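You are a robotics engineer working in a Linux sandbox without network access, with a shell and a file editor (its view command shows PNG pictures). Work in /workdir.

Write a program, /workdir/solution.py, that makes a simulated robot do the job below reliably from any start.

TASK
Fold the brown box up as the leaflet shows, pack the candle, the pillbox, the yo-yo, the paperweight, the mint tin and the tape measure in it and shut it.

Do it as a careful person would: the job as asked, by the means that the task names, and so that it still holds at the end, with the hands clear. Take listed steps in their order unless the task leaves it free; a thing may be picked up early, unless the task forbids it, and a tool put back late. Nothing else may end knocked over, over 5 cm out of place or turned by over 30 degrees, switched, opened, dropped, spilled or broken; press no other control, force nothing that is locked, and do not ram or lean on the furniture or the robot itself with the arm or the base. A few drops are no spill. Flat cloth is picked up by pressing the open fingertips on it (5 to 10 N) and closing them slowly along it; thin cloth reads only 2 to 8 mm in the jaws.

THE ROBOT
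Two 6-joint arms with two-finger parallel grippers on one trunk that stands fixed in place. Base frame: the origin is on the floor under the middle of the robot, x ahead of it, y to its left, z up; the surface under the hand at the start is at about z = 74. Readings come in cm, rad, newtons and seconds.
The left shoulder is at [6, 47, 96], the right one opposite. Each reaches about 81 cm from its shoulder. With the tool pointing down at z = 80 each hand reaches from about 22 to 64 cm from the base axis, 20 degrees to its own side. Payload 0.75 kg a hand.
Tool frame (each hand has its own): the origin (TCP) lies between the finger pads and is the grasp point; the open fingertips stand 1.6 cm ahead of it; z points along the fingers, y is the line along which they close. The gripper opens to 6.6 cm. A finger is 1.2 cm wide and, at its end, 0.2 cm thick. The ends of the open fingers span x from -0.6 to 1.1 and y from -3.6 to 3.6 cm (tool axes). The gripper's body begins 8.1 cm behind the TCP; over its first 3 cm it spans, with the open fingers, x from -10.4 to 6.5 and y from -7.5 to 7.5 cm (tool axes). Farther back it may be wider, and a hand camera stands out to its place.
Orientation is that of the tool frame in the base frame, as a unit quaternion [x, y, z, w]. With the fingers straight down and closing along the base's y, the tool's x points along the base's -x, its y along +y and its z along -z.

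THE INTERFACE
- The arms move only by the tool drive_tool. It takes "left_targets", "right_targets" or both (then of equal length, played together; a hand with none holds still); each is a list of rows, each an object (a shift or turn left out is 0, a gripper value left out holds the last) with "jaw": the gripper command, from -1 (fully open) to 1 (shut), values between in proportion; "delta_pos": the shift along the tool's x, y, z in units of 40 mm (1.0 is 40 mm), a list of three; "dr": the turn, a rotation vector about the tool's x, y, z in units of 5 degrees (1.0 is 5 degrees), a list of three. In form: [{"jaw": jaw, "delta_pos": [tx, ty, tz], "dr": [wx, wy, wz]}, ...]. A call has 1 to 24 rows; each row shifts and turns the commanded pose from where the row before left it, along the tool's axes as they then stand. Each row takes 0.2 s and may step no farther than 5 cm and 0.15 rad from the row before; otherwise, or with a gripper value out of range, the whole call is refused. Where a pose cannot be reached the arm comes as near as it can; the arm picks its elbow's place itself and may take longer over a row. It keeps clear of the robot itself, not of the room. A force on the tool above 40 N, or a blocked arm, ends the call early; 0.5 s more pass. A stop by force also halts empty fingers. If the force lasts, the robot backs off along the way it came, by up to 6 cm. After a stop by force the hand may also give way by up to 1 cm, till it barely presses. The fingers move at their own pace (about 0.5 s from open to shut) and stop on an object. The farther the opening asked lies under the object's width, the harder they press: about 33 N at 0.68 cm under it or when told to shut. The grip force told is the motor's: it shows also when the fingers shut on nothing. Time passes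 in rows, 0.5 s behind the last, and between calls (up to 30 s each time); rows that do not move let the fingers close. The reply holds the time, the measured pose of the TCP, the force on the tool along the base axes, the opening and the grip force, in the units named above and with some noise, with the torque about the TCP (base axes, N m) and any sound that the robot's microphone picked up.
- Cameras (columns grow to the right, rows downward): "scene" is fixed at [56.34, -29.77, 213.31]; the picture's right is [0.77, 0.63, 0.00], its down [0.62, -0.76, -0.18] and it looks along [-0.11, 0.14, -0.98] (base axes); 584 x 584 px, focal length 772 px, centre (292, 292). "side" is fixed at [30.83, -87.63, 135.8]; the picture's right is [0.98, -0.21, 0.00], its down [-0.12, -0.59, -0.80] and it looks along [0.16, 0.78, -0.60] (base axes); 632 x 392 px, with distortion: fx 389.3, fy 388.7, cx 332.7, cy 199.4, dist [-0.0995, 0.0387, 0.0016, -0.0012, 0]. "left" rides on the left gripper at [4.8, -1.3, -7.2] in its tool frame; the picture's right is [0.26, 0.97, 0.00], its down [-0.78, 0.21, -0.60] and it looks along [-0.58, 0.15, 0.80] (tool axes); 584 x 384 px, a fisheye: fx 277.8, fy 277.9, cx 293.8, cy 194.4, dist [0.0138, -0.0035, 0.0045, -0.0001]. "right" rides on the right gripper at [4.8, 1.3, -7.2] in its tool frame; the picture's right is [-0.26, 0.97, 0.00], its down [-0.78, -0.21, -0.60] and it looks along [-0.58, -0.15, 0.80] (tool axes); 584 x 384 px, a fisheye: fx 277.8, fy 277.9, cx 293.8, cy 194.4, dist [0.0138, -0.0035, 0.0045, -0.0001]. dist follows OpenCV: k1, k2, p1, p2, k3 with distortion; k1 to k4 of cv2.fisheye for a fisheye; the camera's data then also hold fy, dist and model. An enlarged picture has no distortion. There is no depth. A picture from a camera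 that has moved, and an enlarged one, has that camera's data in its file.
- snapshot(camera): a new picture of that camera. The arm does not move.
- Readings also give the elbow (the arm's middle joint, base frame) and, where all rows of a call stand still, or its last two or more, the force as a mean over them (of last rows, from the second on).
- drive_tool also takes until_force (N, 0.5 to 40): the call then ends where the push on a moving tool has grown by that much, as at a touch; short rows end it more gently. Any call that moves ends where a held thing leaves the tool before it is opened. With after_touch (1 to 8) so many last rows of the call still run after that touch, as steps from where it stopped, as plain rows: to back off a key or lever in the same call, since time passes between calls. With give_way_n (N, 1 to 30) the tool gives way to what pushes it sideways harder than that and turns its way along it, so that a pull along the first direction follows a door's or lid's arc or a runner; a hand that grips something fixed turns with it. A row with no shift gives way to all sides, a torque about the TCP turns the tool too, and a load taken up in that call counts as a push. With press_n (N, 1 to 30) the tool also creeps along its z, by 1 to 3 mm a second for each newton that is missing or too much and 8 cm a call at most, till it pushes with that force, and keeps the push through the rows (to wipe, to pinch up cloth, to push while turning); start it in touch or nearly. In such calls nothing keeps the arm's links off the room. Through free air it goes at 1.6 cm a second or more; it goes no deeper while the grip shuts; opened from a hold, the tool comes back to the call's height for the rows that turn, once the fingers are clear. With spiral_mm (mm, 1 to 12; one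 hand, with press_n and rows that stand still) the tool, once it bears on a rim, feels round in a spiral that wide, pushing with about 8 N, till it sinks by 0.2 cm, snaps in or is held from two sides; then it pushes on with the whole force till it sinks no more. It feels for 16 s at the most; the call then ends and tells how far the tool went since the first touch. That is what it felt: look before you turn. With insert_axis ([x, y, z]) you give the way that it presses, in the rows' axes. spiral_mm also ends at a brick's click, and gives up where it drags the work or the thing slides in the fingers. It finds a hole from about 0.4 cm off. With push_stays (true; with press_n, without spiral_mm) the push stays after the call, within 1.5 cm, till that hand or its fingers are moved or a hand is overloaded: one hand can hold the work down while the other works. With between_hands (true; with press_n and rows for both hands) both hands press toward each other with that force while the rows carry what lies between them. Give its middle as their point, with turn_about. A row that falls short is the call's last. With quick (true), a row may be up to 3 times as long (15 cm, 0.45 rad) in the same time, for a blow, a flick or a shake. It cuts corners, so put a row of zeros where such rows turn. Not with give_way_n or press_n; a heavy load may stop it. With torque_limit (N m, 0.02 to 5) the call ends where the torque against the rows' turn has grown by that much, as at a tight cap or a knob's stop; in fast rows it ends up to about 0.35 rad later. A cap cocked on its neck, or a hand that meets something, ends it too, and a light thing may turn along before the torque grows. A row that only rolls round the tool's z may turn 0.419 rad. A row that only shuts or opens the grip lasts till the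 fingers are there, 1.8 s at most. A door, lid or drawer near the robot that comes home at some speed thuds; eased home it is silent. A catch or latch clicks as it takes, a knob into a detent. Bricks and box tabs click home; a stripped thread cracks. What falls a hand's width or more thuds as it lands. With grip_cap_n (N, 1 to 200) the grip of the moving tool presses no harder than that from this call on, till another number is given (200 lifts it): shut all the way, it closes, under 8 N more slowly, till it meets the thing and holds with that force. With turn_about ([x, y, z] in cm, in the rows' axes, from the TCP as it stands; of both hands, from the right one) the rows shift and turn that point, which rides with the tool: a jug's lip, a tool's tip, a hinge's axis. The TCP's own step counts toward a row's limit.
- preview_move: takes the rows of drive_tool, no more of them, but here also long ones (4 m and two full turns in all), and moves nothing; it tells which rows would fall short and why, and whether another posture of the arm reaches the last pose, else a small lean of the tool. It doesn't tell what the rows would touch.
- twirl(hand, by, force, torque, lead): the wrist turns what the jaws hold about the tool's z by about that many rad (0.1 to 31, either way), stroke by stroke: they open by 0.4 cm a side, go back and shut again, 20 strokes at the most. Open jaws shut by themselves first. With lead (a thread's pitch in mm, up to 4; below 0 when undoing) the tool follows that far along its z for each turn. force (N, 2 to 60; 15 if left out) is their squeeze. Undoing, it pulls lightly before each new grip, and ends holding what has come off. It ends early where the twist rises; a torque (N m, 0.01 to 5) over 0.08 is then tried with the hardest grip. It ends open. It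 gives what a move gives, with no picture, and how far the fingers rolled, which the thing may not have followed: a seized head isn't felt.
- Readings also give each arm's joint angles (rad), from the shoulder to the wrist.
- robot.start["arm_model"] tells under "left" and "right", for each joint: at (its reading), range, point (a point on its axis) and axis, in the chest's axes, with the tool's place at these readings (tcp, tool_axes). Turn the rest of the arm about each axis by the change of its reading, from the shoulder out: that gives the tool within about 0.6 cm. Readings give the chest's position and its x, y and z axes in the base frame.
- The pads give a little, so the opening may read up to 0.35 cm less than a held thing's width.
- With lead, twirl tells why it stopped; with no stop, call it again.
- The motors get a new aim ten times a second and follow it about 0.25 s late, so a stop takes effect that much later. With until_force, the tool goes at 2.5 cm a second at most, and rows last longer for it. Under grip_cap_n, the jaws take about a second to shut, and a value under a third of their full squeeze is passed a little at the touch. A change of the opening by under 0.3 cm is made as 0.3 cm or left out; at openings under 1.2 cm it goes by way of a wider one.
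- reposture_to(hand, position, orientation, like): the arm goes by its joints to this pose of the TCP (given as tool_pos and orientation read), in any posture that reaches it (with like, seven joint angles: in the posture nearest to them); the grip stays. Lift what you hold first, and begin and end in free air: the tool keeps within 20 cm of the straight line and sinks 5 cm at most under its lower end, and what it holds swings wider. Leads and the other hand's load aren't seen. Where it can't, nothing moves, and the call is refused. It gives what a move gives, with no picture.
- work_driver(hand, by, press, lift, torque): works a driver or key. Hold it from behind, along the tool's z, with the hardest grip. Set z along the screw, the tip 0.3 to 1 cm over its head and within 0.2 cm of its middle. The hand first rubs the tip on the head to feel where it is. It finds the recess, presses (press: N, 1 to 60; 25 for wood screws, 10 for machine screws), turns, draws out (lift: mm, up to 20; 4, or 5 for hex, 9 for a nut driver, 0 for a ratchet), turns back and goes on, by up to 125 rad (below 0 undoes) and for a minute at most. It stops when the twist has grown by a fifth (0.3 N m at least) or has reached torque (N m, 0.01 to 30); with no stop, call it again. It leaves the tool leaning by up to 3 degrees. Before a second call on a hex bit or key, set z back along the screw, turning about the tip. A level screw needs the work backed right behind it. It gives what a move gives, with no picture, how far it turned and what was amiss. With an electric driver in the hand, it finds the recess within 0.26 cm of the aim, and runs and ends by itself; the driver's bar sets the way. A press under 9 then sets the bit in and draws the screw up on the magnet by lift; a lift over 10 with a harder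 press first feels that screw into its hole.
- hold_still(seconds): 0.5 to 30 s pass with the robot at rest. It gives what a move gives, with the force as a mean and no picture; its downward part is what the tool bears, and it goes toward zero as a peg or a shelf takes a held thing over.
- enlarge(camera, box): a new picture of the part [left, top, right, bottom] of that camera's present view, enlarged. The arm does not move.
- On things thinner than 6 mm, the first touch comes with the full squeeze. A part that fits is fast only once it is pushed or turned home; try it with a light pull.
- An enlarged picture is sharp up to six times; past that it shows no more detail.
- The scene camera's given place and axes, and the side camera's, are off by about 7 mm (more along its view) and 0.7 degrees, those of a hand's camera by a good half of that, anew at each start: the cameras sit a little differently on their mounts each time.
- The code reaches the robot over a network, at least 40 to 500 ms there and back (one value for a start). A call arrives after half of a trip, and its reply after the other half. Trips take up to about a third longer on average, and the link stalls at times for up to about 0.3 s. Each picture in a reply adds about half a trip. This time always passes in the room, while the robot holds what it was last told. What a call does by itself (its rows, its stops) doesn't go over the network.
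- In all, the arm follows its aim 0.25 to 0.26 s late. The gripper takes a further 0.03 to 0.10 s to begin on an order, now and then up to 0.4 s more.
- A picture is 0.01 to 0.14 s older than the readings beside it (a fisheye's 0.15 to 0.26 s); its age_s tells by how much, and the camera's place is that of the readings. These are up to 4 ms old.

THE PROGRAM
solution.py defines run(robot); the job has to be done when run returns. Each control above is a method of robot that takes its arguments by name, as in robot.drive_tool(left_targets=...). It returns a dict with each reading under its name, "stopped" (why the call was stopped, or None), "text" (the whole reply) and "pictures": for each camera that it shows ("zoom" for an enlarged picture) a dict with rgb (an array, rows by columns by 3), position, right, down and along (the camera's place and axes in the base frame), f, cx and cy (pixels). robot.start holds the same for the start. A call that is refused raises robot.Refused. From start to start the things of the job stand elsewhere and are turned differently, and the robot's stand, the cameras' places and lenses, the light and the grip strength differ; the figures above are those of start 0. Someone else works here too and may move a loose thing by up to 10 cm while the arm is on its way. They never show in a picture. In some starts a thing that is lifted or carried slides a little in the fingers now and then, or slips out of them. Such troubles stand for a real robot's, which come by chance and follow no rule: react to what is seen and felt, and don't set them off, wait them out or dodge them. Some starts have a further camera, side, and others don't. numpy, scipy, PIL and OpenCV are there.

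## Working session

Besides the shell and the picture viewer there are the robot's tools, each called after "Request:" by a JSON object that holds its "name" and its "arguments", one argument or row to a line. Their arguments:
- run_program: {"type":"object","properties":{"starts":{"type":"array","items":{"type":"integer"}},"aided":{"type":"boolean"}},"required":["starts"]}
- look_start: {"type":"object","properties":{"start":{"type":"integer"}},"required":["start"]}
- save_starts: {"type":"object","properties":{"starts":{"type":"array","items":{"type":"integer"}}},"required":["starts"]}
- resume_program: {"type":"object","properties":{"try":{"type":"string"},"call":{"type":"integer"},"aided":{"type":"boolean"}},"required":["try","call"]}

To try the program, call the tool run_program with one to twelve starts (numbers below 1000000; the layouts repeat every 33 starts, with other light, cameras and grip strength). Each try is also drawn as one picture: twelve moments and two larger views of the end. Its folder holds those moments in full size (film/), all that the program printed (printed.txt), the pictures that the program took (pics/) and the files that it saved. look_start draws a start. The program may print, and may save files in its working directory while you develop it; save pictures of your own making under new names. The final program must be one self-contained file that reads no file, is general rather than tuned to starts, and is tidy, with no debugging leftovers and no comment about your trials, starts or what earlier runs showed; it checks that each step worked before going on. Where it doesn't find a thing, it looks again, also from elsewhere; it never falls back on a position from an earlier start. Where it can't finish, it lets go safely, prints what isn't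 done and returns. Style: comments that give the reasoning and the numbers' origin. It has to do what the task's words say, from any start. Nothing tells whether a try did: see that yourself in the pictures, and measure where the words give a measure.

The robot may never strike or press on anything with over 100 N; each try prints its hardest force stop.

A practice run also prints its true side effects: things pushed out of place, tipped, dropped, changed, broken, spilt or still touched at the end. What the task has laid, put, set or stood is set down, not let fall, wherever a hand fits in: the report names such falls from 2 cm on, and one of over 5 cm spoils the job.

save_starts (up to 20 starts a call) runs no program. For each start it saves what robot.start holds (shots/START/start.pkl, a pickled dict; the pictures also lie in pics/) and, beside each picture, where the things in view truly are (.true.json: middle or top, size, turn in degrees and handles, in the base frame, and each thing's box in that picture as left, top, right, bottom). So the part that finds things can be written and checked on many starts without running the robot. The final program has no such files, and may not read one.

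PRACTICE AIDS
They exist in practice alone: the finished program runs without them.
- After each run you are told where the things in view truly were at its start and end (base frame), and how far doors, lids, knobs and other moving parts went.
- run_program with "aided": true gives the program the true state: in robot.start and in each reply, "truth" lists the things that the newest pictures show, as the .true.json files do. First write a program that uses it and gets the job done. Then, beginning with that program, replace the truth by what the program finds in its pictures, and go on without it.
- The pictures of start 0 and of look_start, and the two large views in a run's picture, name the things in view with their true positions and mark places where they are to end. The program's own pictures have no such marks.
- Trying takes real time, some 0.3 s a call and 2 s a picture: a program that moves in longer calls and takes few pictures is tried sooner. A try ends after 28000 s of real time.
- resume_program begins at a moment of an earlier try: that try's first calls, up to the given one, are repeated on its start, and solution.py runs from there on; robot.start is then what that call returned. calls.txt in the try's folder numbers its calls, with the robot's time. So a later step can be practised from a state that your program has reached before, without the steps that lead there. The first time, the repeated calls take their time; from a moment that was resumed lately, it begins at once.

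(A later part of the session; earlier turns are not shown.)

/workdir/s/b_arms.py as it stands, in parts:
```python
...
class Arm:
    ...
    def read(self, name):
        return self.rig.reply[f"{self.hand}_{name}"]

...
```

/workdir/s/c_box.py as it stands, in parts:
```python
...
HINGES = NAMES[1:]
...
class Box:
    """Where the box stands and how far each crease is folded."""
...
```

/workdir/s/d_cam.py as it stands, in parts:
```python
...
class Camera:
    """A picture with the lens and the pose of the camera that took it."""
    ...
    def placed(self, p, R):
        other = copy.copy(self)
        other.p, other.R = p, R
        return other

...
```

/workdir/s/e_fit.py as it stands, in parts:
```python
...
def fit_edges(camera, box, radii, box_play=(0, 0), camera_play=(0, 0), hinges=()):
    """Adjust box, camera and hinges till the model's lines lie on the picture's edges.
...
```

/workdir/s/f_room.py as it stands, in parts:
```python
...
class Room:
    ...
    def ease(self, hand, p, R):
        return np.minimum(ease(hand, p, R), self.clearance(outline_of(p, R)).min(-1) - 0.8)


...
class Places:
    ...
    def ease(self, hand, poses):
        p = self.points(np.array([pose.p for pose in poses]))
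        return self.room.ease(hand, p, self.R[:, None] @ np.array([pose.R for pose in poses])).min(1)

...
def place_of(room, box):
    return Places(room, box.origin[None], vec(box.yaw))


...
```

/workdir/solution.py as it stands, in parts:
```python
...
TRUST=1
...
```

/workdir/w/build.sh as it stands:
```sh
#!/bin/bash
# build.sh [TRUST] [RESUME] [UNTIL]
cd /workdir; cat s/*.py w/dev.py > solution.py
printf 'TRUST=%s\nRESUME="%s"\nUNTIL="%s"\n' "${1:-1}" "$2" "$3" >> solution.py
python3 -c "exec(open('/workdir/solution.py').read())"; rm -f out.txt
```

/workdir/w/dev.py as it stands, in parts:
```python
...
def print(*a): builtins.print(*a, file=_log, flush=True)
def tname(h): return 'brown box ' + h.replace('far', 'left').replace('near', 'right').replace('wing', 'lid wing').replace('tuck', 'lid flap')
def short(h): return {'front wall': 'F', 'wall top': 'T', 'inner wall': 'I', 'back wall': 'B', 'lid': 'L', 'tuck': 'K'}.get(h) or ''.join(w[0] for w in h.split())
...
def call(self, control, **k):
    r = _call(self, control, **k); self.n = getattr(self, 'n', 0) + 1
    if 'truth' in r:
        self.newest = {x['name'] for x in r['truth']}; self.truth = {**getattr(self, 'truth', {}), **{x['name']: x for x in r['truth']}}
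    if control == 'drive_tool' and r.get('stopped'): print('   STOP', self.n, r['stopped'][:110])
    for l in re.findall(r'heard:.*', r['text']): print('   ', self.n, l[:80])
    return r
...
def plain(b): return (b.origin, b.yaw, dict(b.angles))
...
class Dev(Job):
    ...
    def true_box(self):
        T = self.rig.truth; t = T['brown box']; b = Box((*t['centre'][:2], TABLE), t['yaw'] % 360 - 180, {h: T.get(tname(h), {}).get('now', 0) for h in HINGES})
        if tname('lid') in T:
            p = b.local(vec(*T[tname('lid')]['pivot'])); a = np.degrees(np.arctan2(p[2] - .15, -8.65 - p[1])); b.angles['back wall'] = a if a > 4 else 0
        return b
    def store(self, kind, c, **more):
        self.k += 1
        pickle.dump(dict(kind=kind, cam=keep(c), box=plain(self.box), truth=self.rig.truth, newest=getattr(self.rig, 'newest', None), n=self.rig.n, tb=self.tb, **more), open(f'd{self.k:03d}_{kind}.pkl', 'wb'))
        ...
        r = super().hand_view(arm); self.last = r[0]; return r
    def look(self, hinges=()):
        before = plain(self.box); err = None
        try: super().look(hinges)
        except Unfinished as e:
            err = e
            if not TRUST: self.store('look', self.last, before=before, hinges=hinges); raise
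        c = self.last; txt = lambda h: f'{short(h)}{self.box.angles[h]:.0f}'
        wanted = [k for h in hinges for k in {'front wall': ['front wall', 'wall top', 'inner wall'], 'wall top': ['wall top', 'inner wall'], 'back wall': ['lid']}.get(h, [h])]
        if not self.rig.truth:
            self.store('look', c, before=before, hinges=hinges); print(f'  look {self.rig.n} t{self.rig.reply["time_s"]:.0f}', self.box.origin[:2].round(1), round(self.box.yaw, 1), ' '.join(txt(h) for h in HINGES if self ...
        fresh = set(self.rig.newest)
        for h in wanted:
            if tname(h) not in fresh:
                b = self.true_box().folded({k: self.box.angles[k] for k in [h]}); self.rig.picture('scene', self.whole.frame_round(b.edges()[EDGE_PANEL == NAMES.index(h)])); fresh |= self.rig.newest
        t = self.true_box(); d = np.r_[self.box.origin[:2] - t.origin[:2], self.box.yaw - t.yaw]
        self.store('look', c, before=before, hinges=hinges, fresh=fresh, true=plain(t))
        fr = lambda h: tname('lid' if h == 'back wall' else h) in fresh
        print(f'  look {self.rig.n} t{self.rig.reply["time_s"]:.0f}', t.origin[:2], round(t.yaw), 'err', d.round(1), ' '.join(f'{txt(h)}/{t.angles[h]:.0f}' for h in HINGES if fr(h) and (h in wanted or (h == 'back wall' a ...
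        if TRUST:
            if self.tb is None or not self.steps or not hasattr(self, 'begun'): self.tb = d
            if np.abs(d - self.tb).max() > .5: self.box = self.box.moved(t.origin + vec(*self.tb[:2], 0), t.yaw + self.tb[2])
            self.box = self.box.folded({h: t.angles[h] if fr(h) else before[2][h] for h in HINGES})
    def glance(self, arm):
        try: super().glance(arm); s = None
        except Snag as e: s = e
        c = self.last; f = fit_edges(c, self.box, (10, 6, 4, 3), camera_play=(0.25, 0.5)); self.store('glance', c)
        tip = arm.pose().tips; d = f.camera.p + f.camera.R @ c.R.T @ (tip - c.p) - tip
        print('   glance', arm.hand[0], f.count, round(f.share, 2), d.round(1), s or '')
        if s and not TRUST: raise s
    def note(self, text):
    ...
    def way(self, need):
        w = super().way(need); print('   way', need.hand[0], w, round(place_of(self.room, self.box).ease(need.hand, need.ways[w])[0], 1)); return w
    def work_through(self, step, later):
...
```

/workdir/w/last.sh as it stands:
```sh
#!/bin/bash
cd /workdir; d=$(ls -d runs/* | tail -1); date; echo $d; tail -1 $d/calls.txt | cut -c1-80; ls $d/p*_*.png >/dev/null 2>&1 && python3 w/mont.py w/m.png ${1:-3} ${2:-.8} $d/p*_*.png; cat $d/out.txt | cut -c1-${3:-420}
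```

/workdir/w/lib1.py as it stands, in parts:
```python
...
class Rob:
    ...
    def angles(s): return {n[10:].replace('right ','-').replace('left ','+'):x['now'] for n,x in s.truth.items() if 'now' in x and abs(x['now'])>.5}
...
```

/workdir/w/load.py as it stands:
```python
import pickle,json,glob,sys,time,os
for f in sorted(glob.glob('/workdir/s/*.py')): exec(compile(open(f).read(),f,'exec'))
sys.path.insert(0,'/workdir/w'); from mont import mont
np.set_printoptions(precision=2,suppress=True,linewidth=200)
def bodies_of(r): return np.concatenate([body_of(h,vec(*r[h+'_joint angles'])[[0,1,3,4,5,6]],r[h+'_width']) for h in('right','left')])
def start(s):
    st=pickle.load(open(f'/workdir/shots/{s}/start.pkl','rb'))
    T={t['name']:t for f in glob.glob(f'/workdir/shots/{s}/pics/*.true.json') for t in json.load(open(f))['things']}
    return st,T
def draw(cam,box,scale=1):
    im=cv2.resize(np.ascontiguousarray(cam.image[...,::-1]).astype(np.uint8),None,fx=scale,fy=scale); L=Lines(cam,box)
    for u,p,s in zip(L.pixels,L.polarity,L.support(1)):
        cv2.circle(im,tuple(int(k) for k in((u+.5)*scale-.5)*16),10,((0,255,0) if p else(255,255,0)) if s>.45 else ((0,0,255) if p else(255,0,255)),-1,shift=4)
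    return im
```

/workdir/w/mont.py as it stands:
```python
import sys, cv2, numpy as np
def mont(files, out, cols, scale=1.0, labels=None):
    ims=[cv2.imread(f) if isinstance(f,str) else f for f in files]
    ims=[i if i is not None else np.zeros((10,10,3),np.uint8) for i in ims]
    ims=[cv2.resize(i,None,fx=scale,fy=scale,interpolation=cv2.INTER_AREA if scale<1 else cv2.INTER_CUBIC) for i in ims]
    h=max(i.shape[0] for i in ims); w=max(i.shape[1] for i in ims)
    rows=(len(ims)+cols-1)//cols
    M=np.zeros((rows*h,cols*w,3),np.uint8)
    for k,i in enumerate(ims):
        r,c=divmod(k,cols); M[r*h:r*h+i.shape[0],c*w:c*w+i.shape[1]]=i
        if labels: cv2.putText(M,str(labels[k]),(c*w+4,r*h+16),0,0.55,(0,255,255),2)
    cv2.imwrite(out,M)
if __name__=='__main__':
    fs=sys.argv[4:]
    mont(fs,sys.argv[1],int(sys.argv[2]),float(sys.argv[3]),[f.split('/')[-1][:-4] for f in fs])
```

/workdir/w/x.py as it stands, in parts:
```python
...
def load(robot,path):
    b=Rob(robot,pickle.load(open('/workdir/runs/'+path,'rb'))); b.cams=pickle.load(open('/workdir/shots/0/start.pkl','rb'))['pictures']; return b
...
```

```bash
cd /workdir; (python3 w/mock.py 1 2 4 5 6 7 8 9 10 > /tmp/a.txt 2>&1 &  python3 w/mock.py 11 12 13 14 15 16 17 18 19 > /tmp/b.txt 2>&1; wait); cat /tmp/a.txt /tmp/b.txt | cut -c1-400
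```

```text
1 t956 n456 cpu6 cal8 cal>(41,-13,-4) cal8 Earfei>(36,-16,0) RaiseFtfw>(36,-10,16) Shutstl>(36,-10,0) | BAD RaiseFtfw:-0.7/-0.8 Foldtfw:-2.2/8.8
2 t952 n450 cpu6 cal8 cal>(41,-11,-12) cal8 Earfei>(35,-14,-4) RollFriis>(41,-11,-4) BackEatbe>(44,-5,-8) | BAD Foldftt:3.2/-0.4
4 t992 n468 cpu7 cal8 cal>(40,-16,12) cal8 Earfei>(41,-16,-12) Earfei>(36,-17,8) RaiseFtfw>(36,-14,16) [RaiseFtfw -0.6] RollFriis>(38,-12,12) Shutstl>(38,-12,0) | BAD RaiseFtfw:-1.0/-0.4 Foldtfw:-2.1/2.0
5 t931 n446 cpu6 cal8 cal>(42,-12,-12) cal8 Earfei>(40,-20,-12) RaiseFtfw>(39,-10,24) Foldtfw>(40,-7,4) | BAD 
6 t920 n443 cpu6 cal8 cal>(41,-15,8) cal8 Earbei>(37,-18,8) RaiseFtfw>(36,-9,20) Foldtfw>(39,-6,4) | BAD Foldtfs:-1.0/9.0 RaiseFtfw:0.8/-0.4
7 t903 n438 cpu8 cal8 cal8 Earfei>(35,-15,-4) RaiseFtfw>(36,-8,20) Foldtfw>(39,-6,4) | BAD 
8 t880 n430 cpu5 cal8 cal>(41,-14,0) cal8 Earfei>(36,-16,0) RaiseFtfw>(36,-11,12) | BAD RaiseFtfw:0.2/-0.8 Foldtfw:-2.1/9.0 Shutstl:0.2/-0.4
9 t931 n441 cpu5 cal8 cal8 Earfei>(35,-14,-4) RollFriis>(41,-11,-4) BackEatbe>(44,-5,-8) | BAD 
10 t915 n446 cpu6 cal8 cal>(41,-12,-12) cal8 Earfei>(36,-16,4) RaiseFtfw>(38,-11,24) Foldtfw>(40,-7,4) | BAD 
Stopped (a pose is out of the left arm's reach); looking again.
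11 t928 n446 cpu8 cal8 cal>(41,-19,8) cal8 Earfei>(42,-20,-20) RaiseFtfw>(35,-18,4) [RaiseFtfw -2.8] RollFriis>(37,-13,8) | BAD Foldtwt:-3.9/2.0 RaiseFtfw:-0.8/-3.2 Foldtfw:-2.1/6.8
12 t1018 n478 cpu7 cal8 cal>(38,-21,20) cal8 Foldtns>(43,-28,-32) RaiseFtfw>(33,-17,8) RaiseFtfw>(33,-12,12) RollFriis>(35,-12,28) Foldtfw>(35,-22,32) BackEatbe>(37,-13,0) | BAD Foldtfs:-0.9/9.0 Foldtfw:-2.0/5.2
13 t895 n438 cpu9 cal8 cal>(40,-13,0) cal8 Earfei>(32,-15,8) RollFriis>(39,-10,8) Shutstl>(39,-10,0) | BAD Foldtfw:-1.6/6.4
14 t913 n442 cpu5 cal8 cal>(41,-13,-4) cal8 Earfei>(35,-14,-4) RollFriis>(41,-11,-4) BackEatbe>(37,-13,4) | BAD Shutstl:1.6/-0.8
Stopped (a pose is out of the left arm's reach); looking again.
15 t951 n459 cpu6 cal8 cal>(44,-14,4) cal8 Foldtfs>(44,-15,-16) Earfei>(41,-22,-8) RaiseFtfw>(41,-13,20) [RaiseFtfw -1.7] RollFriis>(41,-11,4) | BAD RaiseFtfw:-0.8/-0.4 Foldtfw:-1.3/8.0
16 t901 n434 cpu5 cal8 cal8 Earfei>(35,-14,-4) RollFriis>(41,-11,-4) BackEatbe>(40,-8,0) | BAD Foldtfs:-1.5/2.0
17 t926 n452 cpu6 cal8 cal>(40,-9,-12) cal8 Earfei>(36,-15,-4) RaiseFtfw>(38,-9,-4) Foldtnw>(38,-9,4) Shutstl>(38,-9,0) | BAD 
Stopped (a pose is out of the left arm's reach); looking again.
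18 t944 n454 cpu8 cal8 cal>(43,-21,12) cal8 Earfei>(47,-22,-20) Earfei>(43,-24,-16) RaiseFtfw>(39,-18,0) [RaiseFtfw -4.6] RollFriis>(39,-13,4) [RollFriis -0.4] Shutstl>(40,-15,4) | BAD RaiseFtfw:0.9/-5.0 RollFriis:0.1/-0.4 Foldtfw:-1.7/9.0
Stopped (a pose is out of the left arm's reach); looking again.
19 t957 n459 cpu8 cal8 cal>(43,-15,20) cal8 Foldtfs>(45,-18,-8) Earfei>(42,-24,-8) RaiseFtfw>(41,-14,12) [RaiseFtfw -1.9] RollFriis>(41,-11,4) | BAD RaiseFtfw:-1.3/-0.8 Foldtfw:-1.3/9.0
```

```bash
cd /workdir; w/build.sh 1 "" ""
```

```text
(no output)
```

Request:
{"name": "run_program", "arguments": {
  "starts": [0],
  "aided": true
}}

```text
start 0: the program ran to its end; ended at 263 s after 153 calls; force stops 0; side effects: none; picture: runs/053_start0/film.png
truly, at the start (base frame, cm): brown box middle [41.4, -15.2, 74.1], turned -172.0 degrees; candle middle [34.2, 22.2, 76.2], turned -90.0 degrees; brown box inside top [41.5, -15.3, 74.3], turned -172.0 degrees; pillbox middle [34.2, 13.2, 75.8], turned -90.0 degrees; yo-yo middle [43.2, 22.1, 76.2], turned -90.0 degrees; paperweight middle [43.2, 13.1, 75.9], turned -90.0 degrees; mint tin middle [52.2, 22.1, 75.7], turned -90.0 degrees; tape measure middle [51.9, 13.1, 75.7], turned -90.0 degrees; blue kit board middle [43.2, 17.6, 74.4], turned -90.0 degrees; brown box right front ear middle [27.7, -5.7, 74.1], turned to -0.0 degrees (shut 90.0, open 0.0); brown box wall top middle [39.7, -1.8, 74.1], turned to -0.0 degrees (shut 90.0, open 0.0); brown box front wall middle [40.0, -4.3, 74.1], turned to -0.0 degrees (shut 90.0, open 0.0); brown box inner wall middle [39.3, 0.8, 74.1], turned to 0.0 degrees (shut 90.0, open 0.0); brown box right side middle [29.1, -16.8, 74.1], turned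 to 0.0 degrees (shut 90.0, open 0.0); brown box left front ear middle [52.3, -2.4, 74.1], turned to -0.0 degrees (shut 90.0, open 0.0); brown box right back ear middle [30.6, -27.6, 74.1], turned to 0.0 degrees (shut 90.0, open 0.0)
truly, at the end (base frame, cm): brown box middle [42.1, -15.0, 74.2], turned -172.0 degrees; candle middle [34.2, 22.2, 76.2], turned -90.0 degrees; brown box inside top [42.1, -15.2, 74.3], turned -172.0 degrees; pillbox middle [34.2, 13.2, 75.8], turned -90.0 degrees; yo-yo middle [43.2, 22.1, 76.2], turned -90.0 degrees; paperweight middle [43.2, 13.1, 75.9], turned -90.0 degrees; mint tin middle [52.2, 22.1, 75.7], turned -90.0 degrees; tape measure middle [51.9, 13.1, 75.7], turned -90.0 degrees; brown box right back ear middle [31.4, -27.6, 74.2], turned to 0.1 degrees (shut 90.0, open 0.0); brown box right lid wing middle [33.9, -38.1, 74.2], turned to 0.0 degrees (shut 90.0, open 0.0); brown box right side middle [29.8, -16.8, 74.2], turned to -0.0 degrees (shut 90.0, open 0.0); blue kit board middle [43.2, 17.6, 74.4], turned -90.0 degrees; brown box back wall middle [43.7, -25.8, 74.1], turned to -0.0 degrees (shut 90.0, open 0.0); brown box lid middle [45.2, -36.1, 74.1], turned to 0.0 degrees (shut 90.0, open 0.0); brown box right front ear middle [28.2, -5.7, 74.2], turned to 0.0 degrees (shut 90.0, open 0.0); brown box inner wall middle [39.8, 0.9, 74.2], turned to -0.0 degrees (shut 90.0, open 0.0)
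truly, parts that move: brown box right front ear turns from 90 (shut) to 0 (open) degrees: -0 at the start, -0 to -0 on the way, 0 at the end; brown box wall top turns from 90 (shut) to 0 (open) degrees: -0 at the start, -0 to -0 on the way, -0 at the end; brown box front wall turns from 90 (shut) to 0 (open) degrees: -0 at the start, -0 to -0 on the way, 0 at the end; brown box inner wall turns from 90 (shut) to 0 (open) degrees: 0 at the start, 0 to 0 on the way, -0 at the end; brown box right side turns from 90 (shut) to 0 (open) degrees: 0 at the start, 0 to 0 on the way, -0 at the end; brown box left front ear turns from 90 (shut) to 0 (open) degrees: -0 at the start, -0 to -0 on the way, 0 at the end; brown box right back ear turns from 90 (shut) to 0 (open) degrees: 0 at the start, 0 to 0.1 on the way, 0.1 at the end; brown box back wall turns from 90 (shut) to 0 (open) degrees: -0 at the start, -0 to -0 on the way, -0 at the end
```

```bash
cd /workdir; w/last.sh 3 .8 200
```

```text
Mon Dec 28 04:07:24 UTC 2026
runs/053_start0
153 262.9 s enlarge
cal right 8 [-0.   -0.31  0.08  2.7   1.44 -0.26] [ 0.97 -0.15 -0.68] t 29.5
  look 28 t34 [ 41.4 -15.2] 8 err [-0.9  0.8  0.5]  
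cal left 15 [-1.58 -1.47  1.4   5.25  0.43  0.61] [ 0.31 -0.47 -0.47] t 59.0
  look 52 t64 [ 41.4 -15.2] 8 err [-0.3 -0.2 -0.3]  
STEP 52 folding the far side
   way r (-1, 45) 2.0
   glance r 101 0.94 [-0.1 -0.  -0.1] 
  look 71 t99 [ 41.8 -15. ] 8 err [-0.4 -0.2 -0.3]  
   way r (-1, 45) 1.5
   glance r 101 0.94 [-0.2 -0.1 -0.2] 
  look 89 t134 [ 41.6 -15.1] 8 err [-0.3 -0.2 -0.1]  
   way r (-1, 45) 1.7
   glance r 102 0.86 [ 0.  -0.1 -0. ] 
  look 108 t171 [ 42.1 -15. ] 8 err [-0.4 -0.2  0.3]  
   way r (-1, 45) 1.0
   glance r 101 0.42 [ 0.1 -0.1 -0. ] the box has moved
Stopped (the right hand fell short); looking again.
  look 119 t193 [ 42.1 -15. ] 8 err [-0.4 -0.2  0.3]  
   way r (-1, 45) 1.0
   glance r 102 0.39 [ 0.1 -0.1 -0. ] the box has moved
Stopped (the right hand fell short); looking again.
  look 130 t216 [ 42.1 -15. ] 8 err [-0.4 -0.2  0.3]  
   way r (-1, 45) 1.0
   glance r 102 0.4 [ 0.  -0.1 -0.1] the box has moved
Stopped (the right hand fell short); looking again.
  look 142 t239 [ 42.1 -15. ] 8 err [-0.4 -0.2  0.3]  
   way r (-1, 45) 1.0
   glance r 91 0.38 [ 0.1 -0.1 -0.1] the box has moved
Stopped (the right hand fell short); looking again.
  look 153 t262 [ 42.1 -15. ] 8 err [-0.4 -0.2  0.3]  
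Giving up: folding the far side does not take. Not done: folding the far side, folding the near side, turning the near front ear in, turning the near back ear in, turning the far back ear in, turning 
```

```bash
cd /workdir; sed -n '53,71p;109,119p' runs/053_start0/calls.txt | cut -c1-200; ls runs/053_start0 | head -40 | tr '\n' ' '; cat >> w/load.py <<'E'
def rec(f):
    d=pickle.load(open(f,'rb')); k=d['cam']; d['c']=Camera(k['raw'],k['bodies']).placed(k['p'],k['R']); d['b']=Box(*d['box']); return d
E
cat > w/t5.py <<'E'
exec(open('/workdir/w/load.py').read())
ims=[]
for f in sys.argv[1:]:
    d=rec(f); c=d['c']
    if d['kind']=='glance': F=fit_edges(c,d['b'],(10,6,4,3),camera_play=(.25,.5)); ims.append(draw(F.camera,F.box))
    else: ims.append(draw(c,d['b']))
mont(ims,'w/m.png',3,1)
E
python3 w/t5.py runs/053_start0/d00[389]*
```

```text
53 68.8 s drive_tool
54 73.0 s drive_tool
55 73.1 s snapshot
56 74.4 s drive_tool
57 75.2 s drive_tool
58 76.0 s drive_tool
59 76.8 s drive_tool
60 77.8 s drive_tool
61 78.6 s drive_tool
62 79.7 s drive_tool
63 80.6 s drive_tool
64 81.6 s drive_tool
65 87.6 s drive_tool
66 89.7 s drive_tool
67 91.8 s drive_tool
68 96.4 s drive_tool
69 99.0 s drive_tool
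70 99.1 s enlarge
71 99.7 s enlarge
109 175.9 s drive_tool
110 180.0 s drive_tool
111 180.1 s snapshot
112 181.4 s drive_tool
113 182.6 s drive_tool
114 184.2 s drive_tool
115 185.1 s reposture_to
116 189.7 s drive_tool
117 193.1 s drive_tool
118 193.2 s enlarge
119 193.8 s enlarge
calls.txt d001_look.pkl d002_look.pkl d003_glance.pkl d004_look.pkl d005_glance.pkl d006_look.pkl d007_glance.pkl d008_look.pkl d009_glance.pkl d010_look.pkl d011_glance.pkl d012_look.pkl d013_glance.pkl d014_look.pkl d015_glance.pkl d016_look.pkl film film.png out.txt pics printed.txt solution.py state_52.pkl 
```

View /workdir/w/m.png

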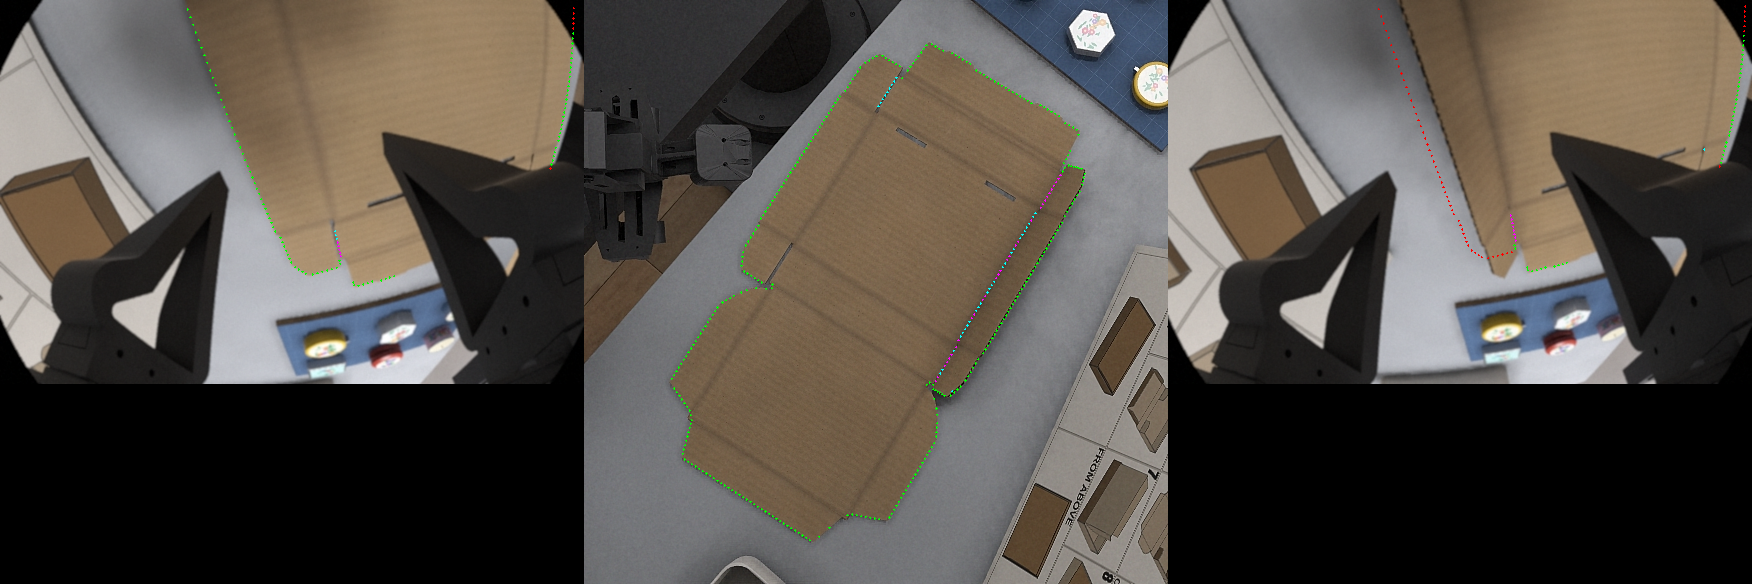

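```bash
cd /workdir; python3 - <<'E'
s=open('w/dev.py').read()
i=s.index('    def look(self'); j=s.index('    def glance(')
s=s[:i]+'''    def look(self, hinges=()):
        before = plain(self.box)
        try: super().look(hinges)
        finally: self.store('look', self.last, before=before, hinges=hinges)
        A = self.box.angles; t = self.true_box() if self.rig.truth else None
        fr = lambda h: t and tname('lid' if h == 'back wall' else h) in self.rig.newest
        off = lambda h: fr(h) and abs(t.angles[h] - A[h]) > 3
        print(f'  look {self.rig.n} t{self.rig.reply["time_s"]:.0f}', self.box.origin[:2].round(1), round(self.box.yaw), *(['err', np.r_[self.box.origin[:2] - t.origin[:2], self.box.yaw - t.yaw].round(1)] if t and VERBOSE else []),
              ' '.join(f'{short(h)}{A[h]:.0f}' + (f'/{t.angles[h]:.0f}' if fr(h) else '') for h in HINGES if h in hinges or abs(A[h] - before[2][h]) > 3 or off(h)))
'''+s[j:]
s=s.replace("""        print('   glance', arm.hand[0], f.count, round(f.share, 2), d.round(1), s or '')
        if s and not TRUST: raise s""","""        if s or f.share < .7 or abs(d).max() > .25 or f.count < 25: print('   glance', arm.hand[0], f.count, round(f.share, 2), d.round(1), s or '')
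        if s: raise s""")
s=s.replace("""w = super().way(need); print('   way', need.hand[0], w, round(place_of(self.room, self.box).ease(need.hand, need.ways[w])[0], 1)); return w""",
"""w = super().way(need); e = place_of(self.room, self.box).ease(need.hand, need.ways[w])[0]
        if e < .4 or w != next(iter(need.ways)): print('   way', need.hand[0], w, round(e, 1))
        return w""")
s=s.replace("    for l in re.findall(r'heard:.*'","    if 'out of reach' in r['text']: print('   ', self.n, [l[:200] for l in r['text'].split('\\n') if 'out of reach' in l])\n    for l in re.findall(r'heard:.*'")
open('w/dev.py','w').write(s)
E
sed -i 's/TRUST=%s/VERBOSE=%s/' w/build.sh; w/build.sh 1 053_start0/state_52.pkl ""
```

```text
(no output)
```

Request:
{"name": "resume_program", "arguments": {
  "try": "053_start0",
  "call": 52,
  "aided": true
}}

```text
start 0: the program ran to its end; ended at 728 s after 335 calls; force stops 1, the hardest at 40 N; side effects: none; picture: runs/054_start0/film.png
truly, at the start (base frame, cm): brown box middle [41.4, -15.2, 74.1], turned -172.0 degrees; candle middle [34.2, 22.2, 76.2], turned -90.0 degrees; brown box inside top [41.5, -15.3, 74.3], turned -172.0 degrees; pillbox middle [34.2, 13.2, 75.8], turned -90.0 degrees; yo-yo middle [43.2, 22.1, 76.2], turned -90.0 degrees; paperweight middle [43.2, 13.1, 75.9], turned -90.0 degrees; mint tin middle [52.2, 22.1, 75.7], turned -90.0 degrees; tape measure middle [51.9, 13.1, 75.7], turned -90.0 degrees; blue kit board middle [43.2, 17.6, 74.4], turned -90.0 degrees; brown box right front ear middle [27.7, -5.7, 74.1], turned to -0.0 degrees (shut 90.0, open 0.0); brown box wall top middle [39.7, -1.8, 74.1], turned to -0.0 degrees (shut 90.0, open 0.0); brown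 box front wall middle [40.0, -4.3, 74.1], turned to -0.0 degrees (shut 90.0, open 0.0); brown box inner wall middle [39.3, 0.8, 74.1], turned to 0.0 degrees (shut 90.0, open 0.0); brown box right side middle [29.1, -16.8, 74.1], turned to 0.0 degrees (shut 90.0, open 0.0); brown box left front ear middle [52.3, -2.4, 74.1], turned to -0.0 degrees (shut 90.0, open 0.0); brown box right back ear middle [30.6, -27.6, 74.1], turned to 0.0 degrees (shut 90.0, open 0.0)
truly, at the end (base frame, cm): brown box middle [47.1, -11.1, 74.2], turned 173.0 degrees; candle middle [34.3, 22.4, 76.2], turned -90.0 degrees; brown box inside top [47.1, -11.3, 74.3], turned 173.0 degrees; pillbox middle [34.2, 13.5, 75.8], turned -90.0 degrees; yo-yo middle [43.3, 22.4, 76.2], turned -90.0 degrees; paperweight middle [43.2, 13.4, 75.9], turned -90.0 degrees; mint tin middle [52.3, 22.3, 75.7], turned -90.0 degrees; tape measure middle [52.0, 13.3, 75.7], turned -90.0 degrees; brown box right lid wing middle [33.3, -31.2, 74.2], turned to 0.7 degrees (shut 90.0, open 0.0); brown box right back ear middle [36.5, -19.4, 77.3], turned to 61.9 degrees (shut 90.0, open 0.0); blue kit board middle [43.3, 17.9, 74.4], turned -90.0 degrees; brown box lid middle [44.7, -32.3, 74.2], turned to -0.1 degrees (shut 90.0, open 0.0); brown box right side middle [35.8, -9.8, 76.0], turned to 54.8 degrees (shut 90.0, open 0.0); brown box lid flap middle [43.5, -42.2, 74.2], turned to 0.1 degrees (shut 90.0, open 0.0); brown box back wall middle [45.9, -21.9, 74.2], turned to 0.1 degrees (shut 90.0, open 0.0); brown box right front ear middle [39.0, -0.9, 77.6], turned to 71.6 degrees (shut 90.0, open 0.0)
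truly, parts that move: brown box right front ear turns from 90 (shut) to 0 (open) degrees: -0 at the start, -0 to 144.1 on the way, 71.6 at the end; brown box wall top turns from 90 (shut) to 0 (open) degrees: -0 at the start, -0 to 0.1 on the way, 0.1 at the end; brown box front wall turns from 90 (shut) to 0 (open) degrees: -0 at the start, -0.1 to 0.1 on the way, -0.1 at the end; brown box inner wall turns from 90 (shut) to 0 (open) degrees: 0 at the start, 0 to 0.1 on the way, 0.1 at the end; brown box right side turns from 90 (shut) to 0 (open) degrees: 0 at the start, 0 to 129.9 on the way, 54.8 at the end; brown box left front ear turns from 90 (shut) to 0 (open) degrees: -0 at the start, -5.2 to -0 on the way, -0.5 at the end; brown box right back ear turns from 90 (shut) to 0 (open) degrees: 0 at the start, 0 to 123.6 on the way, 61.9 at the end; brown box back wall turns from 90 (shut) to 0 (open) degrees: -0 at the start, -0.2 to 0.9 on the way, 0.1 at the end
```

```bash
cd /workdir; w/last.sh 3 .8 200
```

```text
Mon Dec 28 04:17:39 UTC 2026
runs/054_start0
387 727.5 s enlarge
STEP 52 folding the far side
  look 69 t99 [ 40.8 -15.4] 8 err [-0.4 -0.2 -0. ] fs26
  look 87 t131 [ 38.7 -15.9] 8 err [-0.4 -0.2  0.4] fs37
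   STOP 101 stopped in row 3 (right hand): the held thing left the tool; the commanded pose is now the measured one
  look 106 t163 [ 37.5 -16. ] 9 err [-0.4 -0.2 -0. ] fs74
STEP 106 folding the near side
  carry to [ 40. -13.] 0.0
   glance r 86 0.66 [ 0.  -0.  -0.2] 
  look 116 t186 [ 40.5 -12.9] -1 err [-0.4 -0.2  0.5] 
  look 131 t214 [ 40.7 -12.8] 0 err [-0.4 -0.2  0.5] ns26/25
   STOP 134 stopped in row 3 (right hand): the force on the tool passed its limit at 40 N (the readings are from after the
Stopped (stopped in row 3 (right hand): the force on the tool passed its limit at 40 N (the readings are from after the stop)); looking again.
  look 138 t227 [ 40.6 -12.9] 0 err [-0.4 -0.3 -0.3] ns26/25
   STOP 148 stopped in row 6 (right hand): the held thing left the tool; the commanded pose is now the measured one
   STOP 149 stopped in row 1 (right hand): the held thing left the tool; the commanded pose is now the measured one
  look 155 t254 [ 42.9 -12.6] -2 err [-0.3 -0.2  0.4] ns39/38
   way r (1, -10) 1.8
  look 171 t279 [ 44.6 -12.2] -2 err [-0.4 -0.3 -0.1] ns68/67
   way r (1, -18) 1.9
  look 186 t303 [ 46.  -11.4] -3 err [-0.4 -0.2  0.4] ns69/68
   way r (1, -18) 0.4
  look 201 t326 [ 47.5 -10.6] -2 err [-0.4 -0.2 -0.2] ns70/69
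  carry to [ 46. -13.] -4.0
  look 209 t341 [ 45.8 -12.9] -4 err [-0.4 -0.2 -0. ] 
   way r (1, -18) 1.7
  look 225 t365 [ 47.3 -11.7] -5 err [-0.3 -0.2  0.5] ns71/70
STEP 225 turning the near front ear in
  look 246 t396 [ 47.9 -11.7] -7 err [-0.4 -0.2  0. ] ns64/63 nfe71/72
STEP 246 turning the near back ear in
  look 263 t420 [ 46.8 -11.3] -7 err [-0.3 -0.2  0.4] ns56/55 nbe61/62
STEP 263 turning the far back ear in
  carry to [ 39. -18.] -8.0
Stopped (a pose is out of the right arm's reach); looking again.
  look 271 t440 [ 46.8 -11.3] -7 err [-0.3 -0.2  0.4] 
  carry to [ 39. -18.] -8.0
Stopped (a pose is out of the right arm's reach); looking again.
  look 279 t461 [ 46.8 -11.3] -7 err [-0.3 -0.2  0.4] 
  carry to [ 39. -18.] -8.0
Stopped (a pose is out of the right arm's reach); looking again.
  look 287 t482 [ 46.8 -11.3] -7 err [-0.3 -0.2  0.4] 
   way r (20, 1) -3.6
Stopped (a pose is out of the right arm's reach); looking again.
  look 294 t496 [ 46.8 -11.3] -7 err [-0.3 -0.2  0.4] fs73 fbe0
  carry to [ 39. -18.] -8.0
Stopped (a pose is out of the right arm's reach); looking again.
  look 302 t517 [ 46.8 -11.3] -7 err [-0.3 -0.2  0.4] 
  carry to [ 39. -18.] -8.0
Stopped (a pose is out of the right arm's reach); looking again.
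  look 310 t538 [ 46.8 -11.3] -7 err [-0.3 -0.2  0.4] 
  carry to [ 39. -18.] -8.0
Stopped (a pose is out of the right arm's reach); looking again.
  look 318 t559 [ 46.8 -11.3] -7 err [-0.3 -0.2  0.4] 
   way r (20, 1) -3.6
Stopped (a pose is out of the right arm's reach); looking again.
  look 325 t573 [ 46.8 -11.3] -7 err [-0.3 -0.2  0.4] fs73 fbe0
  carry to [ 39. -18.] -8.0
Stopped (a pose is out of the right arm's reach); looking again.
  look 333 t594 [ 46.8 -11.3] -7 err [-0.3 -0.2  0.4] 
  carry to [ 39. -18.] -8.0
Stopped (a pose is out of the right arm's reach); looking again.
  look 341 t615 [ 46.8 -11.3] -7 err [-0.3 -0.2  0.4] 
  carry to [ 39. -18.] -8.0
Stopped (a pose is out of the right arm's reach); looking again.
  look 349 t636 [ 46.8 -11.3] -7 err [-0.3 -0.2  0.4] 
   way r (20, 1) -3.6
Stopped (a pose is out of the right arm's reach); looking again.
  look 356 t650 [ 46.8 -11.3] -7 err [-0.3 -0.2  0.4] fs73 fbe0
  carry to [ 39. -18.] -8.0
Stopped (a pose is out of the right arm's reach); looking again.
  look 364 t672 [ 46.8 -11.3] -7 err [-0.3 -0.2  0.4] 
  carry to [ 39. -18.] -8.0
Stopped (a pose is out of the right arm's reach); looking again.
  look 372 t692 [ 46.8 -11.3] -7 err [-0.3 -0.2  0.4] 
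  carry to [ 39. -18.] -8.0
Stopped (a pose is out of the right arm's reach); looking again.
  look 380 t714 [ 46.8 -11.3] -7 err [-0.3 -0.2  0.4] 
   way r (20, 1) -3.6
Stopped (a pose is out of the right arm's reach); looking again.
  look 387 t727 [ 46.8 -11.3] -7 err [-0.3 -0.2  0.4] fs73 fbe0
Giving up: turning the far back ear in does not take. Not done: turning the far back ear in, turning the far front ear in, folding the wall top, raising the front wall, rolling the inner wall into its
```

```bash
cd /workdir; grep -h "rest" runs/02[3-9]_start0/out.txt | cut -c1-330 | tail -22
```

```text
right front ear sg 1 bear[28.]:4 | 23 w6.3/6.25 f1.7 F25 box[0.8 0.7]0 | 77 w4.9/4.88 f2.0 F26 box[0.9 0.8]-1 | 121 w3.0/2.92 f1.7 F18 box[0.9 1. ]-1 | 144 w0.9/1.41 f15.3 F17 box[0.9 1.3]1 | 134 w0.5/0.93 f15.6 F16 box[1.2 2.2]13 rest 76.6 side 85.6 80.2
left back ear sg -1 bear[17.]:4 | -2 w6.6/6.55 f0.0 F16 box[ 0.2 -0. ]-1 | -3 w4.6/4.48 f0.1 F15 box[ 0.4 -0.2]-1 | -3 w2.4/2.26 f0.0 F15 box[ 0.5 -0.5]-2 | -3 w1.5/1.55 f0.1 F14 box[ 0.4 -0.6]-2 rest -3.2 side 42.9 35.9
right back ear sg -1 bear[12. 16.]:9 | 19 w6.4/6.22 f0.0 F13 box[0.7 0.2]0 | 61 w4.9/4.77 f0.0 F13 box[0.7 0.2]1 | 96 w3.0/2.81 f0.1 F15 box[0.6 0.1]1 | 126 w0.9/0.81 f8.1 F10 box[0.6 0.1]-1 | 92 w0.6/0.52 f0.1 F1 box[0.7 1.1]-7 rest 67.2 side 80.2 82.4
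inner i1.5 tl0 bear[11. 17. 21.]:18 grip6 in(-1.43,0.32) out(4.45,0.28) box-0.1 F22 f8.9 | 36/36 a23 w5.8/5.66 f9.4 | 66/54 a47 w5.3/4.59 f4.3 | end in(-0.68,0.58) out(2.47,3.92) box-0.6 F1 f4.3 max 53.699999999999996 rest 18.2
inner i1.7 tl0 bear[10. 17. 21.]:20 grip18 in(-1.50,0.33) out(4.27,0.32) box0.0 F19 f8.0 | 48/47 a21 w5.6/5.44 f7.5 | 77/65 a44 w4.9/4.29 f5.8 | 82/68 a47 w4.8/4.29 f10.1 | end in(-0.67,0.58) out(2.22,3.74) box-0.5 F15 f10.1 max 68.3 rest 26.8
inner i1.9 tl0 bear[10. 17. 19. 23.]:22 grip27 in(-1.92,0.33) out(3.93,0.29) box0.0 F22 f9.0 | 56/57 a20 w5.4/5.33 f9.4 | 86/84 a41 w4.5/4.4 f5.5 | 116/81 a48 w2.8/3.89 f8.9 | end in(-1.02,0.51) out(1.54,3.44) box-0.8 F22 f8.9 max 80.9 rest 38.9
inner i2.4 tl0 bear[10. 17. 19. 23.]:21 grip39 in(-2.36,0.33) out(3.61,0.73) box0.1 F23 f9.1 | 68/79 a22 w5.3/4.51 f2.8 | 97/107 a39 w4.1/3.29 f0.0 | 126/129 a48 w2.3/1.92 f0.0 | 155/154 a48 w1.1/0.89 f3.7 | 160/153 a48 w0.9/0.78 f21.1 | end in(-2.00,0.44) out(-1.47,1.01) box0.2 F22 f21.1 max 153.4 rest 86.4
left front ear sg 1 bear[ 6. 10. 16.]:18 | 9 w5.7/5.7 f0.1 F14 box[-0.1 -0.3]2 | 9 w4.2/5.18 f8.3 F16 box[ 4.9 -4.2]33 | 13 w2.7/5.07 f5.0 F15 box[ 8.5 -5.3]53 | 47 w1.0/4.14 f3.1 F15 box[ 9.8 -5.3]59 rest 27.5 side 83.3 83.4
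right front ear sg 1 bear[10. 15.]:9 | 9 w5.7/5.62 f0.1 F15 box[ 0.2 -0.2]0 | 9 w4.2/5.44 f7.9 F17 box[-2.9 -3.3]-27 | 9 w2.7/5.33 f5.1 F17 box[-7.1 -4.6]-51 | 10 w1.0/5.33 f5.6 F16 box[-9.5 -4.8]-63 rest 2.2 side 85.9 86.3
left back ear sg -1 bear[ 8. 14.]:11 | 10 w5.7/5.74 f3.3 F12 box[0.5 0.4]-3 | 59 w4.2/4.33 f0.2 F11 box[2.  2.5]-16 | 91 w2.7/2.74 f0.0 F14 box[2.1 2.5]-16 | 120 w1.0/0.96 f0.0 F15 box[2.  2.5]-16 rest 60.5 side 83.4 73.4
right back ear sg -1 bear[11. 16.]:9 | 15 w5.7/5.59 f0.0 F16 box[0.2 0.1]0 | 15 w4.2/5.4 f10.2 F21 box[-3.2  3.5]27 | 15 w2.7/5.29 f5.1 F18 box[-7.   4.9]50 | 15 w1.0/5.14 f6.1 F18 box[-9.6  5.1]63 rest 2.3 side 86.3 86.4
inner i1.5 tl0 bear[11. 17. 20.]:19 grip6 in(-1.46,0.31) out(4.64,0.28) box0.0 F21 f9.9 | 35/35 a22 w5.8/5.88 f9.6 | 64/56 a46 w5.3/4.92 f3.6 | end in(-0.70,0.53) out(2.75,4.04) box-0.2 F20 f3.6 max 55.9 rest 18.4
inner i1.7 tl0 bear[10. 18. 18. 22.]:21 grip18 in(-1.69,0.27) out(4.30,0.20) box0.0 F22 f9.5 | 48/49 a22 w5.6/5.62 f8.9 | 78/76 a44 w4.9/4.85 f6.6 | end in(-1.36,0.49) out(2.14,3.85) box0.0 F26 f6.6 max 76.4 rest 28.8
inner i2.0 tl0 bear[ 7. 18. 19. 20.]:23 grip29 in(-1.94,0.30) out(3.91,0.29) box0.0 F21 f9.8 | 58/58 a20 w5.3/5.22 f6.9 | 88/82 a40 w4.4/4.29 f6.8 | 117/106 a48 w2.7/2.92 f8.0 | 147/106 a48 w1.1/2.04 f16.8 | end in(-0.41,1.00) out(0.94,2.54) box-0.1 F3 f16.8 max 106.5 rest 52.8
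inner i3.2 tl0 bear[10. 16. 20.]:20 grip61 in(-3.02,0.30) out(2.57,1.40) box0.0 F21 f0.0 | 83/90 a26 w5.3/4.4 f0.0 | 112/113 a40 w3.7/3.29 f0.1 | 142/138 a44 w2.0/1.66 f0.4 | 147/143 a44 w1.8/1.37 f0.0 | end in(-2.57,0.47) out(-1.60,1.44) box0.0 F19 f0.0 max 143.4 rest 77.3
wall i0.9 bear[10. 17. 18. 22.]:23 | 24/[  3. 116.   2.] a19 w5.5/4.88 f2.3 | 48/[  0. 120.   3.] a40 w5.2/4.22 f0.0 | 53/[  3. 120.   4.] a44 w5.1/4.22 f0.1 rest [ 0.  75.8  1.5] {'-front ear': 1.2, 'wall top': 75.8, 'inner wall': 1.5, '-side': 86.2, '+front ear': 44.9, '-back ear': 2.3, '+side': 72.9, '+back ear': 60.2, '-lid 
wall i0.9 bear[10. 19. 20.]:17 | 24/[-0. 83.  1.] a19 w5.5/4.7 f0.0 | 48/[ -0. 101.   3.] a40 w5.2/4.25 f0.1 | 53/[ -0. 104.   3.] a44 w5.1/4.25 f0.0 rest [ 0.  75.8  1.5] {'-front ear': 1.2, 'wall top': 75.8, 'inner wall': 1.5, '-side': 86.2, '+front ear': 44.9, '-back ear': 2.3, '+side': 72.9, '+back ear': 60.2, '-lid wing': 9
wall i0.9 bear[ 9. 17. 20.]:20 | 24/[-0. 83.  1.] a19 w5.5/4.66 f0.1 | 48/[ -0. 102.   3.] a40 w5.2/4.14 f0.0 | 53/[ -0. 105.   3.] a44 w5.1/4.14 f0.1 rest [ 0.  75.8  1.5] {'-front ear': 1.2, 'wall top': 75.8, 'inner wall': 1.5, '-side': 86.2, '+front ear': 44.9, '-back ear': 2.3, '+side': 72.8, '+back ear': 60.2, '-lid wing': 
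left front ear sg 1 lean 24 bear[ 4. 13. 18. 20.]:27 | 18 s67 w6.3/6.55 f0.0 F20 box[-0.1  0.1]1 | 52 s68 w5.3/5.37 f0.7 F21 box[ 0. -0.]1 | 82 s72 w3.9/3.96 f0.0 F23 box[0.  0.1]1 | 108 s73 w2.5/2.48 f0.1 F24 box[0.  0.1]2 | 128 s71 w1.0/1.04 f0.0 F21 box[0.  0.1]2 rest 69.0 side 83.3 70.5
left back ear sg -1 lean 24 bear[ 5. 13. 20.]:24 | 19 s66 w6.3/6.25 f0.1 F19 box[-0.2  0.6]0 | 50 s66 w5.3/5.48 f0.0 F19 box[-0.2  0.6]0 | 80 s70 w3.9/3.92 f0.1 F19 box[-0.2  0.6]0 | 104 s72 w2.5/2.52 f0.0 F19 box[-0.2  0.5]0 | 126 s71 w1.0/1.07 f0.0 F18 box[-0.2  0.5]0 rest 62.2 side 70.5 70.8
right front ear sg 1 lean 20 bear[10. 17. 18. 18.]:20 | 14 s78 w6.3/6.55 f0.1 F17 box[0.3 0.1]0 | 56 s79 w5.3/5.4 f0.4 F19 box[0.3 0.1]0 | 87 s80 w3.9/4.14 f2.8 F21 box[0.3 0.2]-1 | 112 s80 w2.5/2.63 f2.8 F20 box[0.3 0.3]-1 | 134 s80 w1.0/1.15 f0.9 F19 box[0.3 0.4]-1 rest 66.6 side 85.6 78.5
right back ear sg -1 lean 24 bear[14. 17. 22.]:14 | 14 s78 w6.3/6.51 f0.1 F19 box[0.2 0.1]0 | 55 s79 w5.3/5.33 f0.0 F13 box[0.2 0.1]1 | 84 s82 w3.9/4.03 f0.2 F10 box[ 0.1 -0.1]1 | 110 s82 w2.5/2.55 f0.2 F12 box[ 0.1 -0.2]1 | 132 s82 w1.0/0.96 f0.1 F15 box[ 0.1 -0.3]1 rest 66.3 side 78.5 81.6
```

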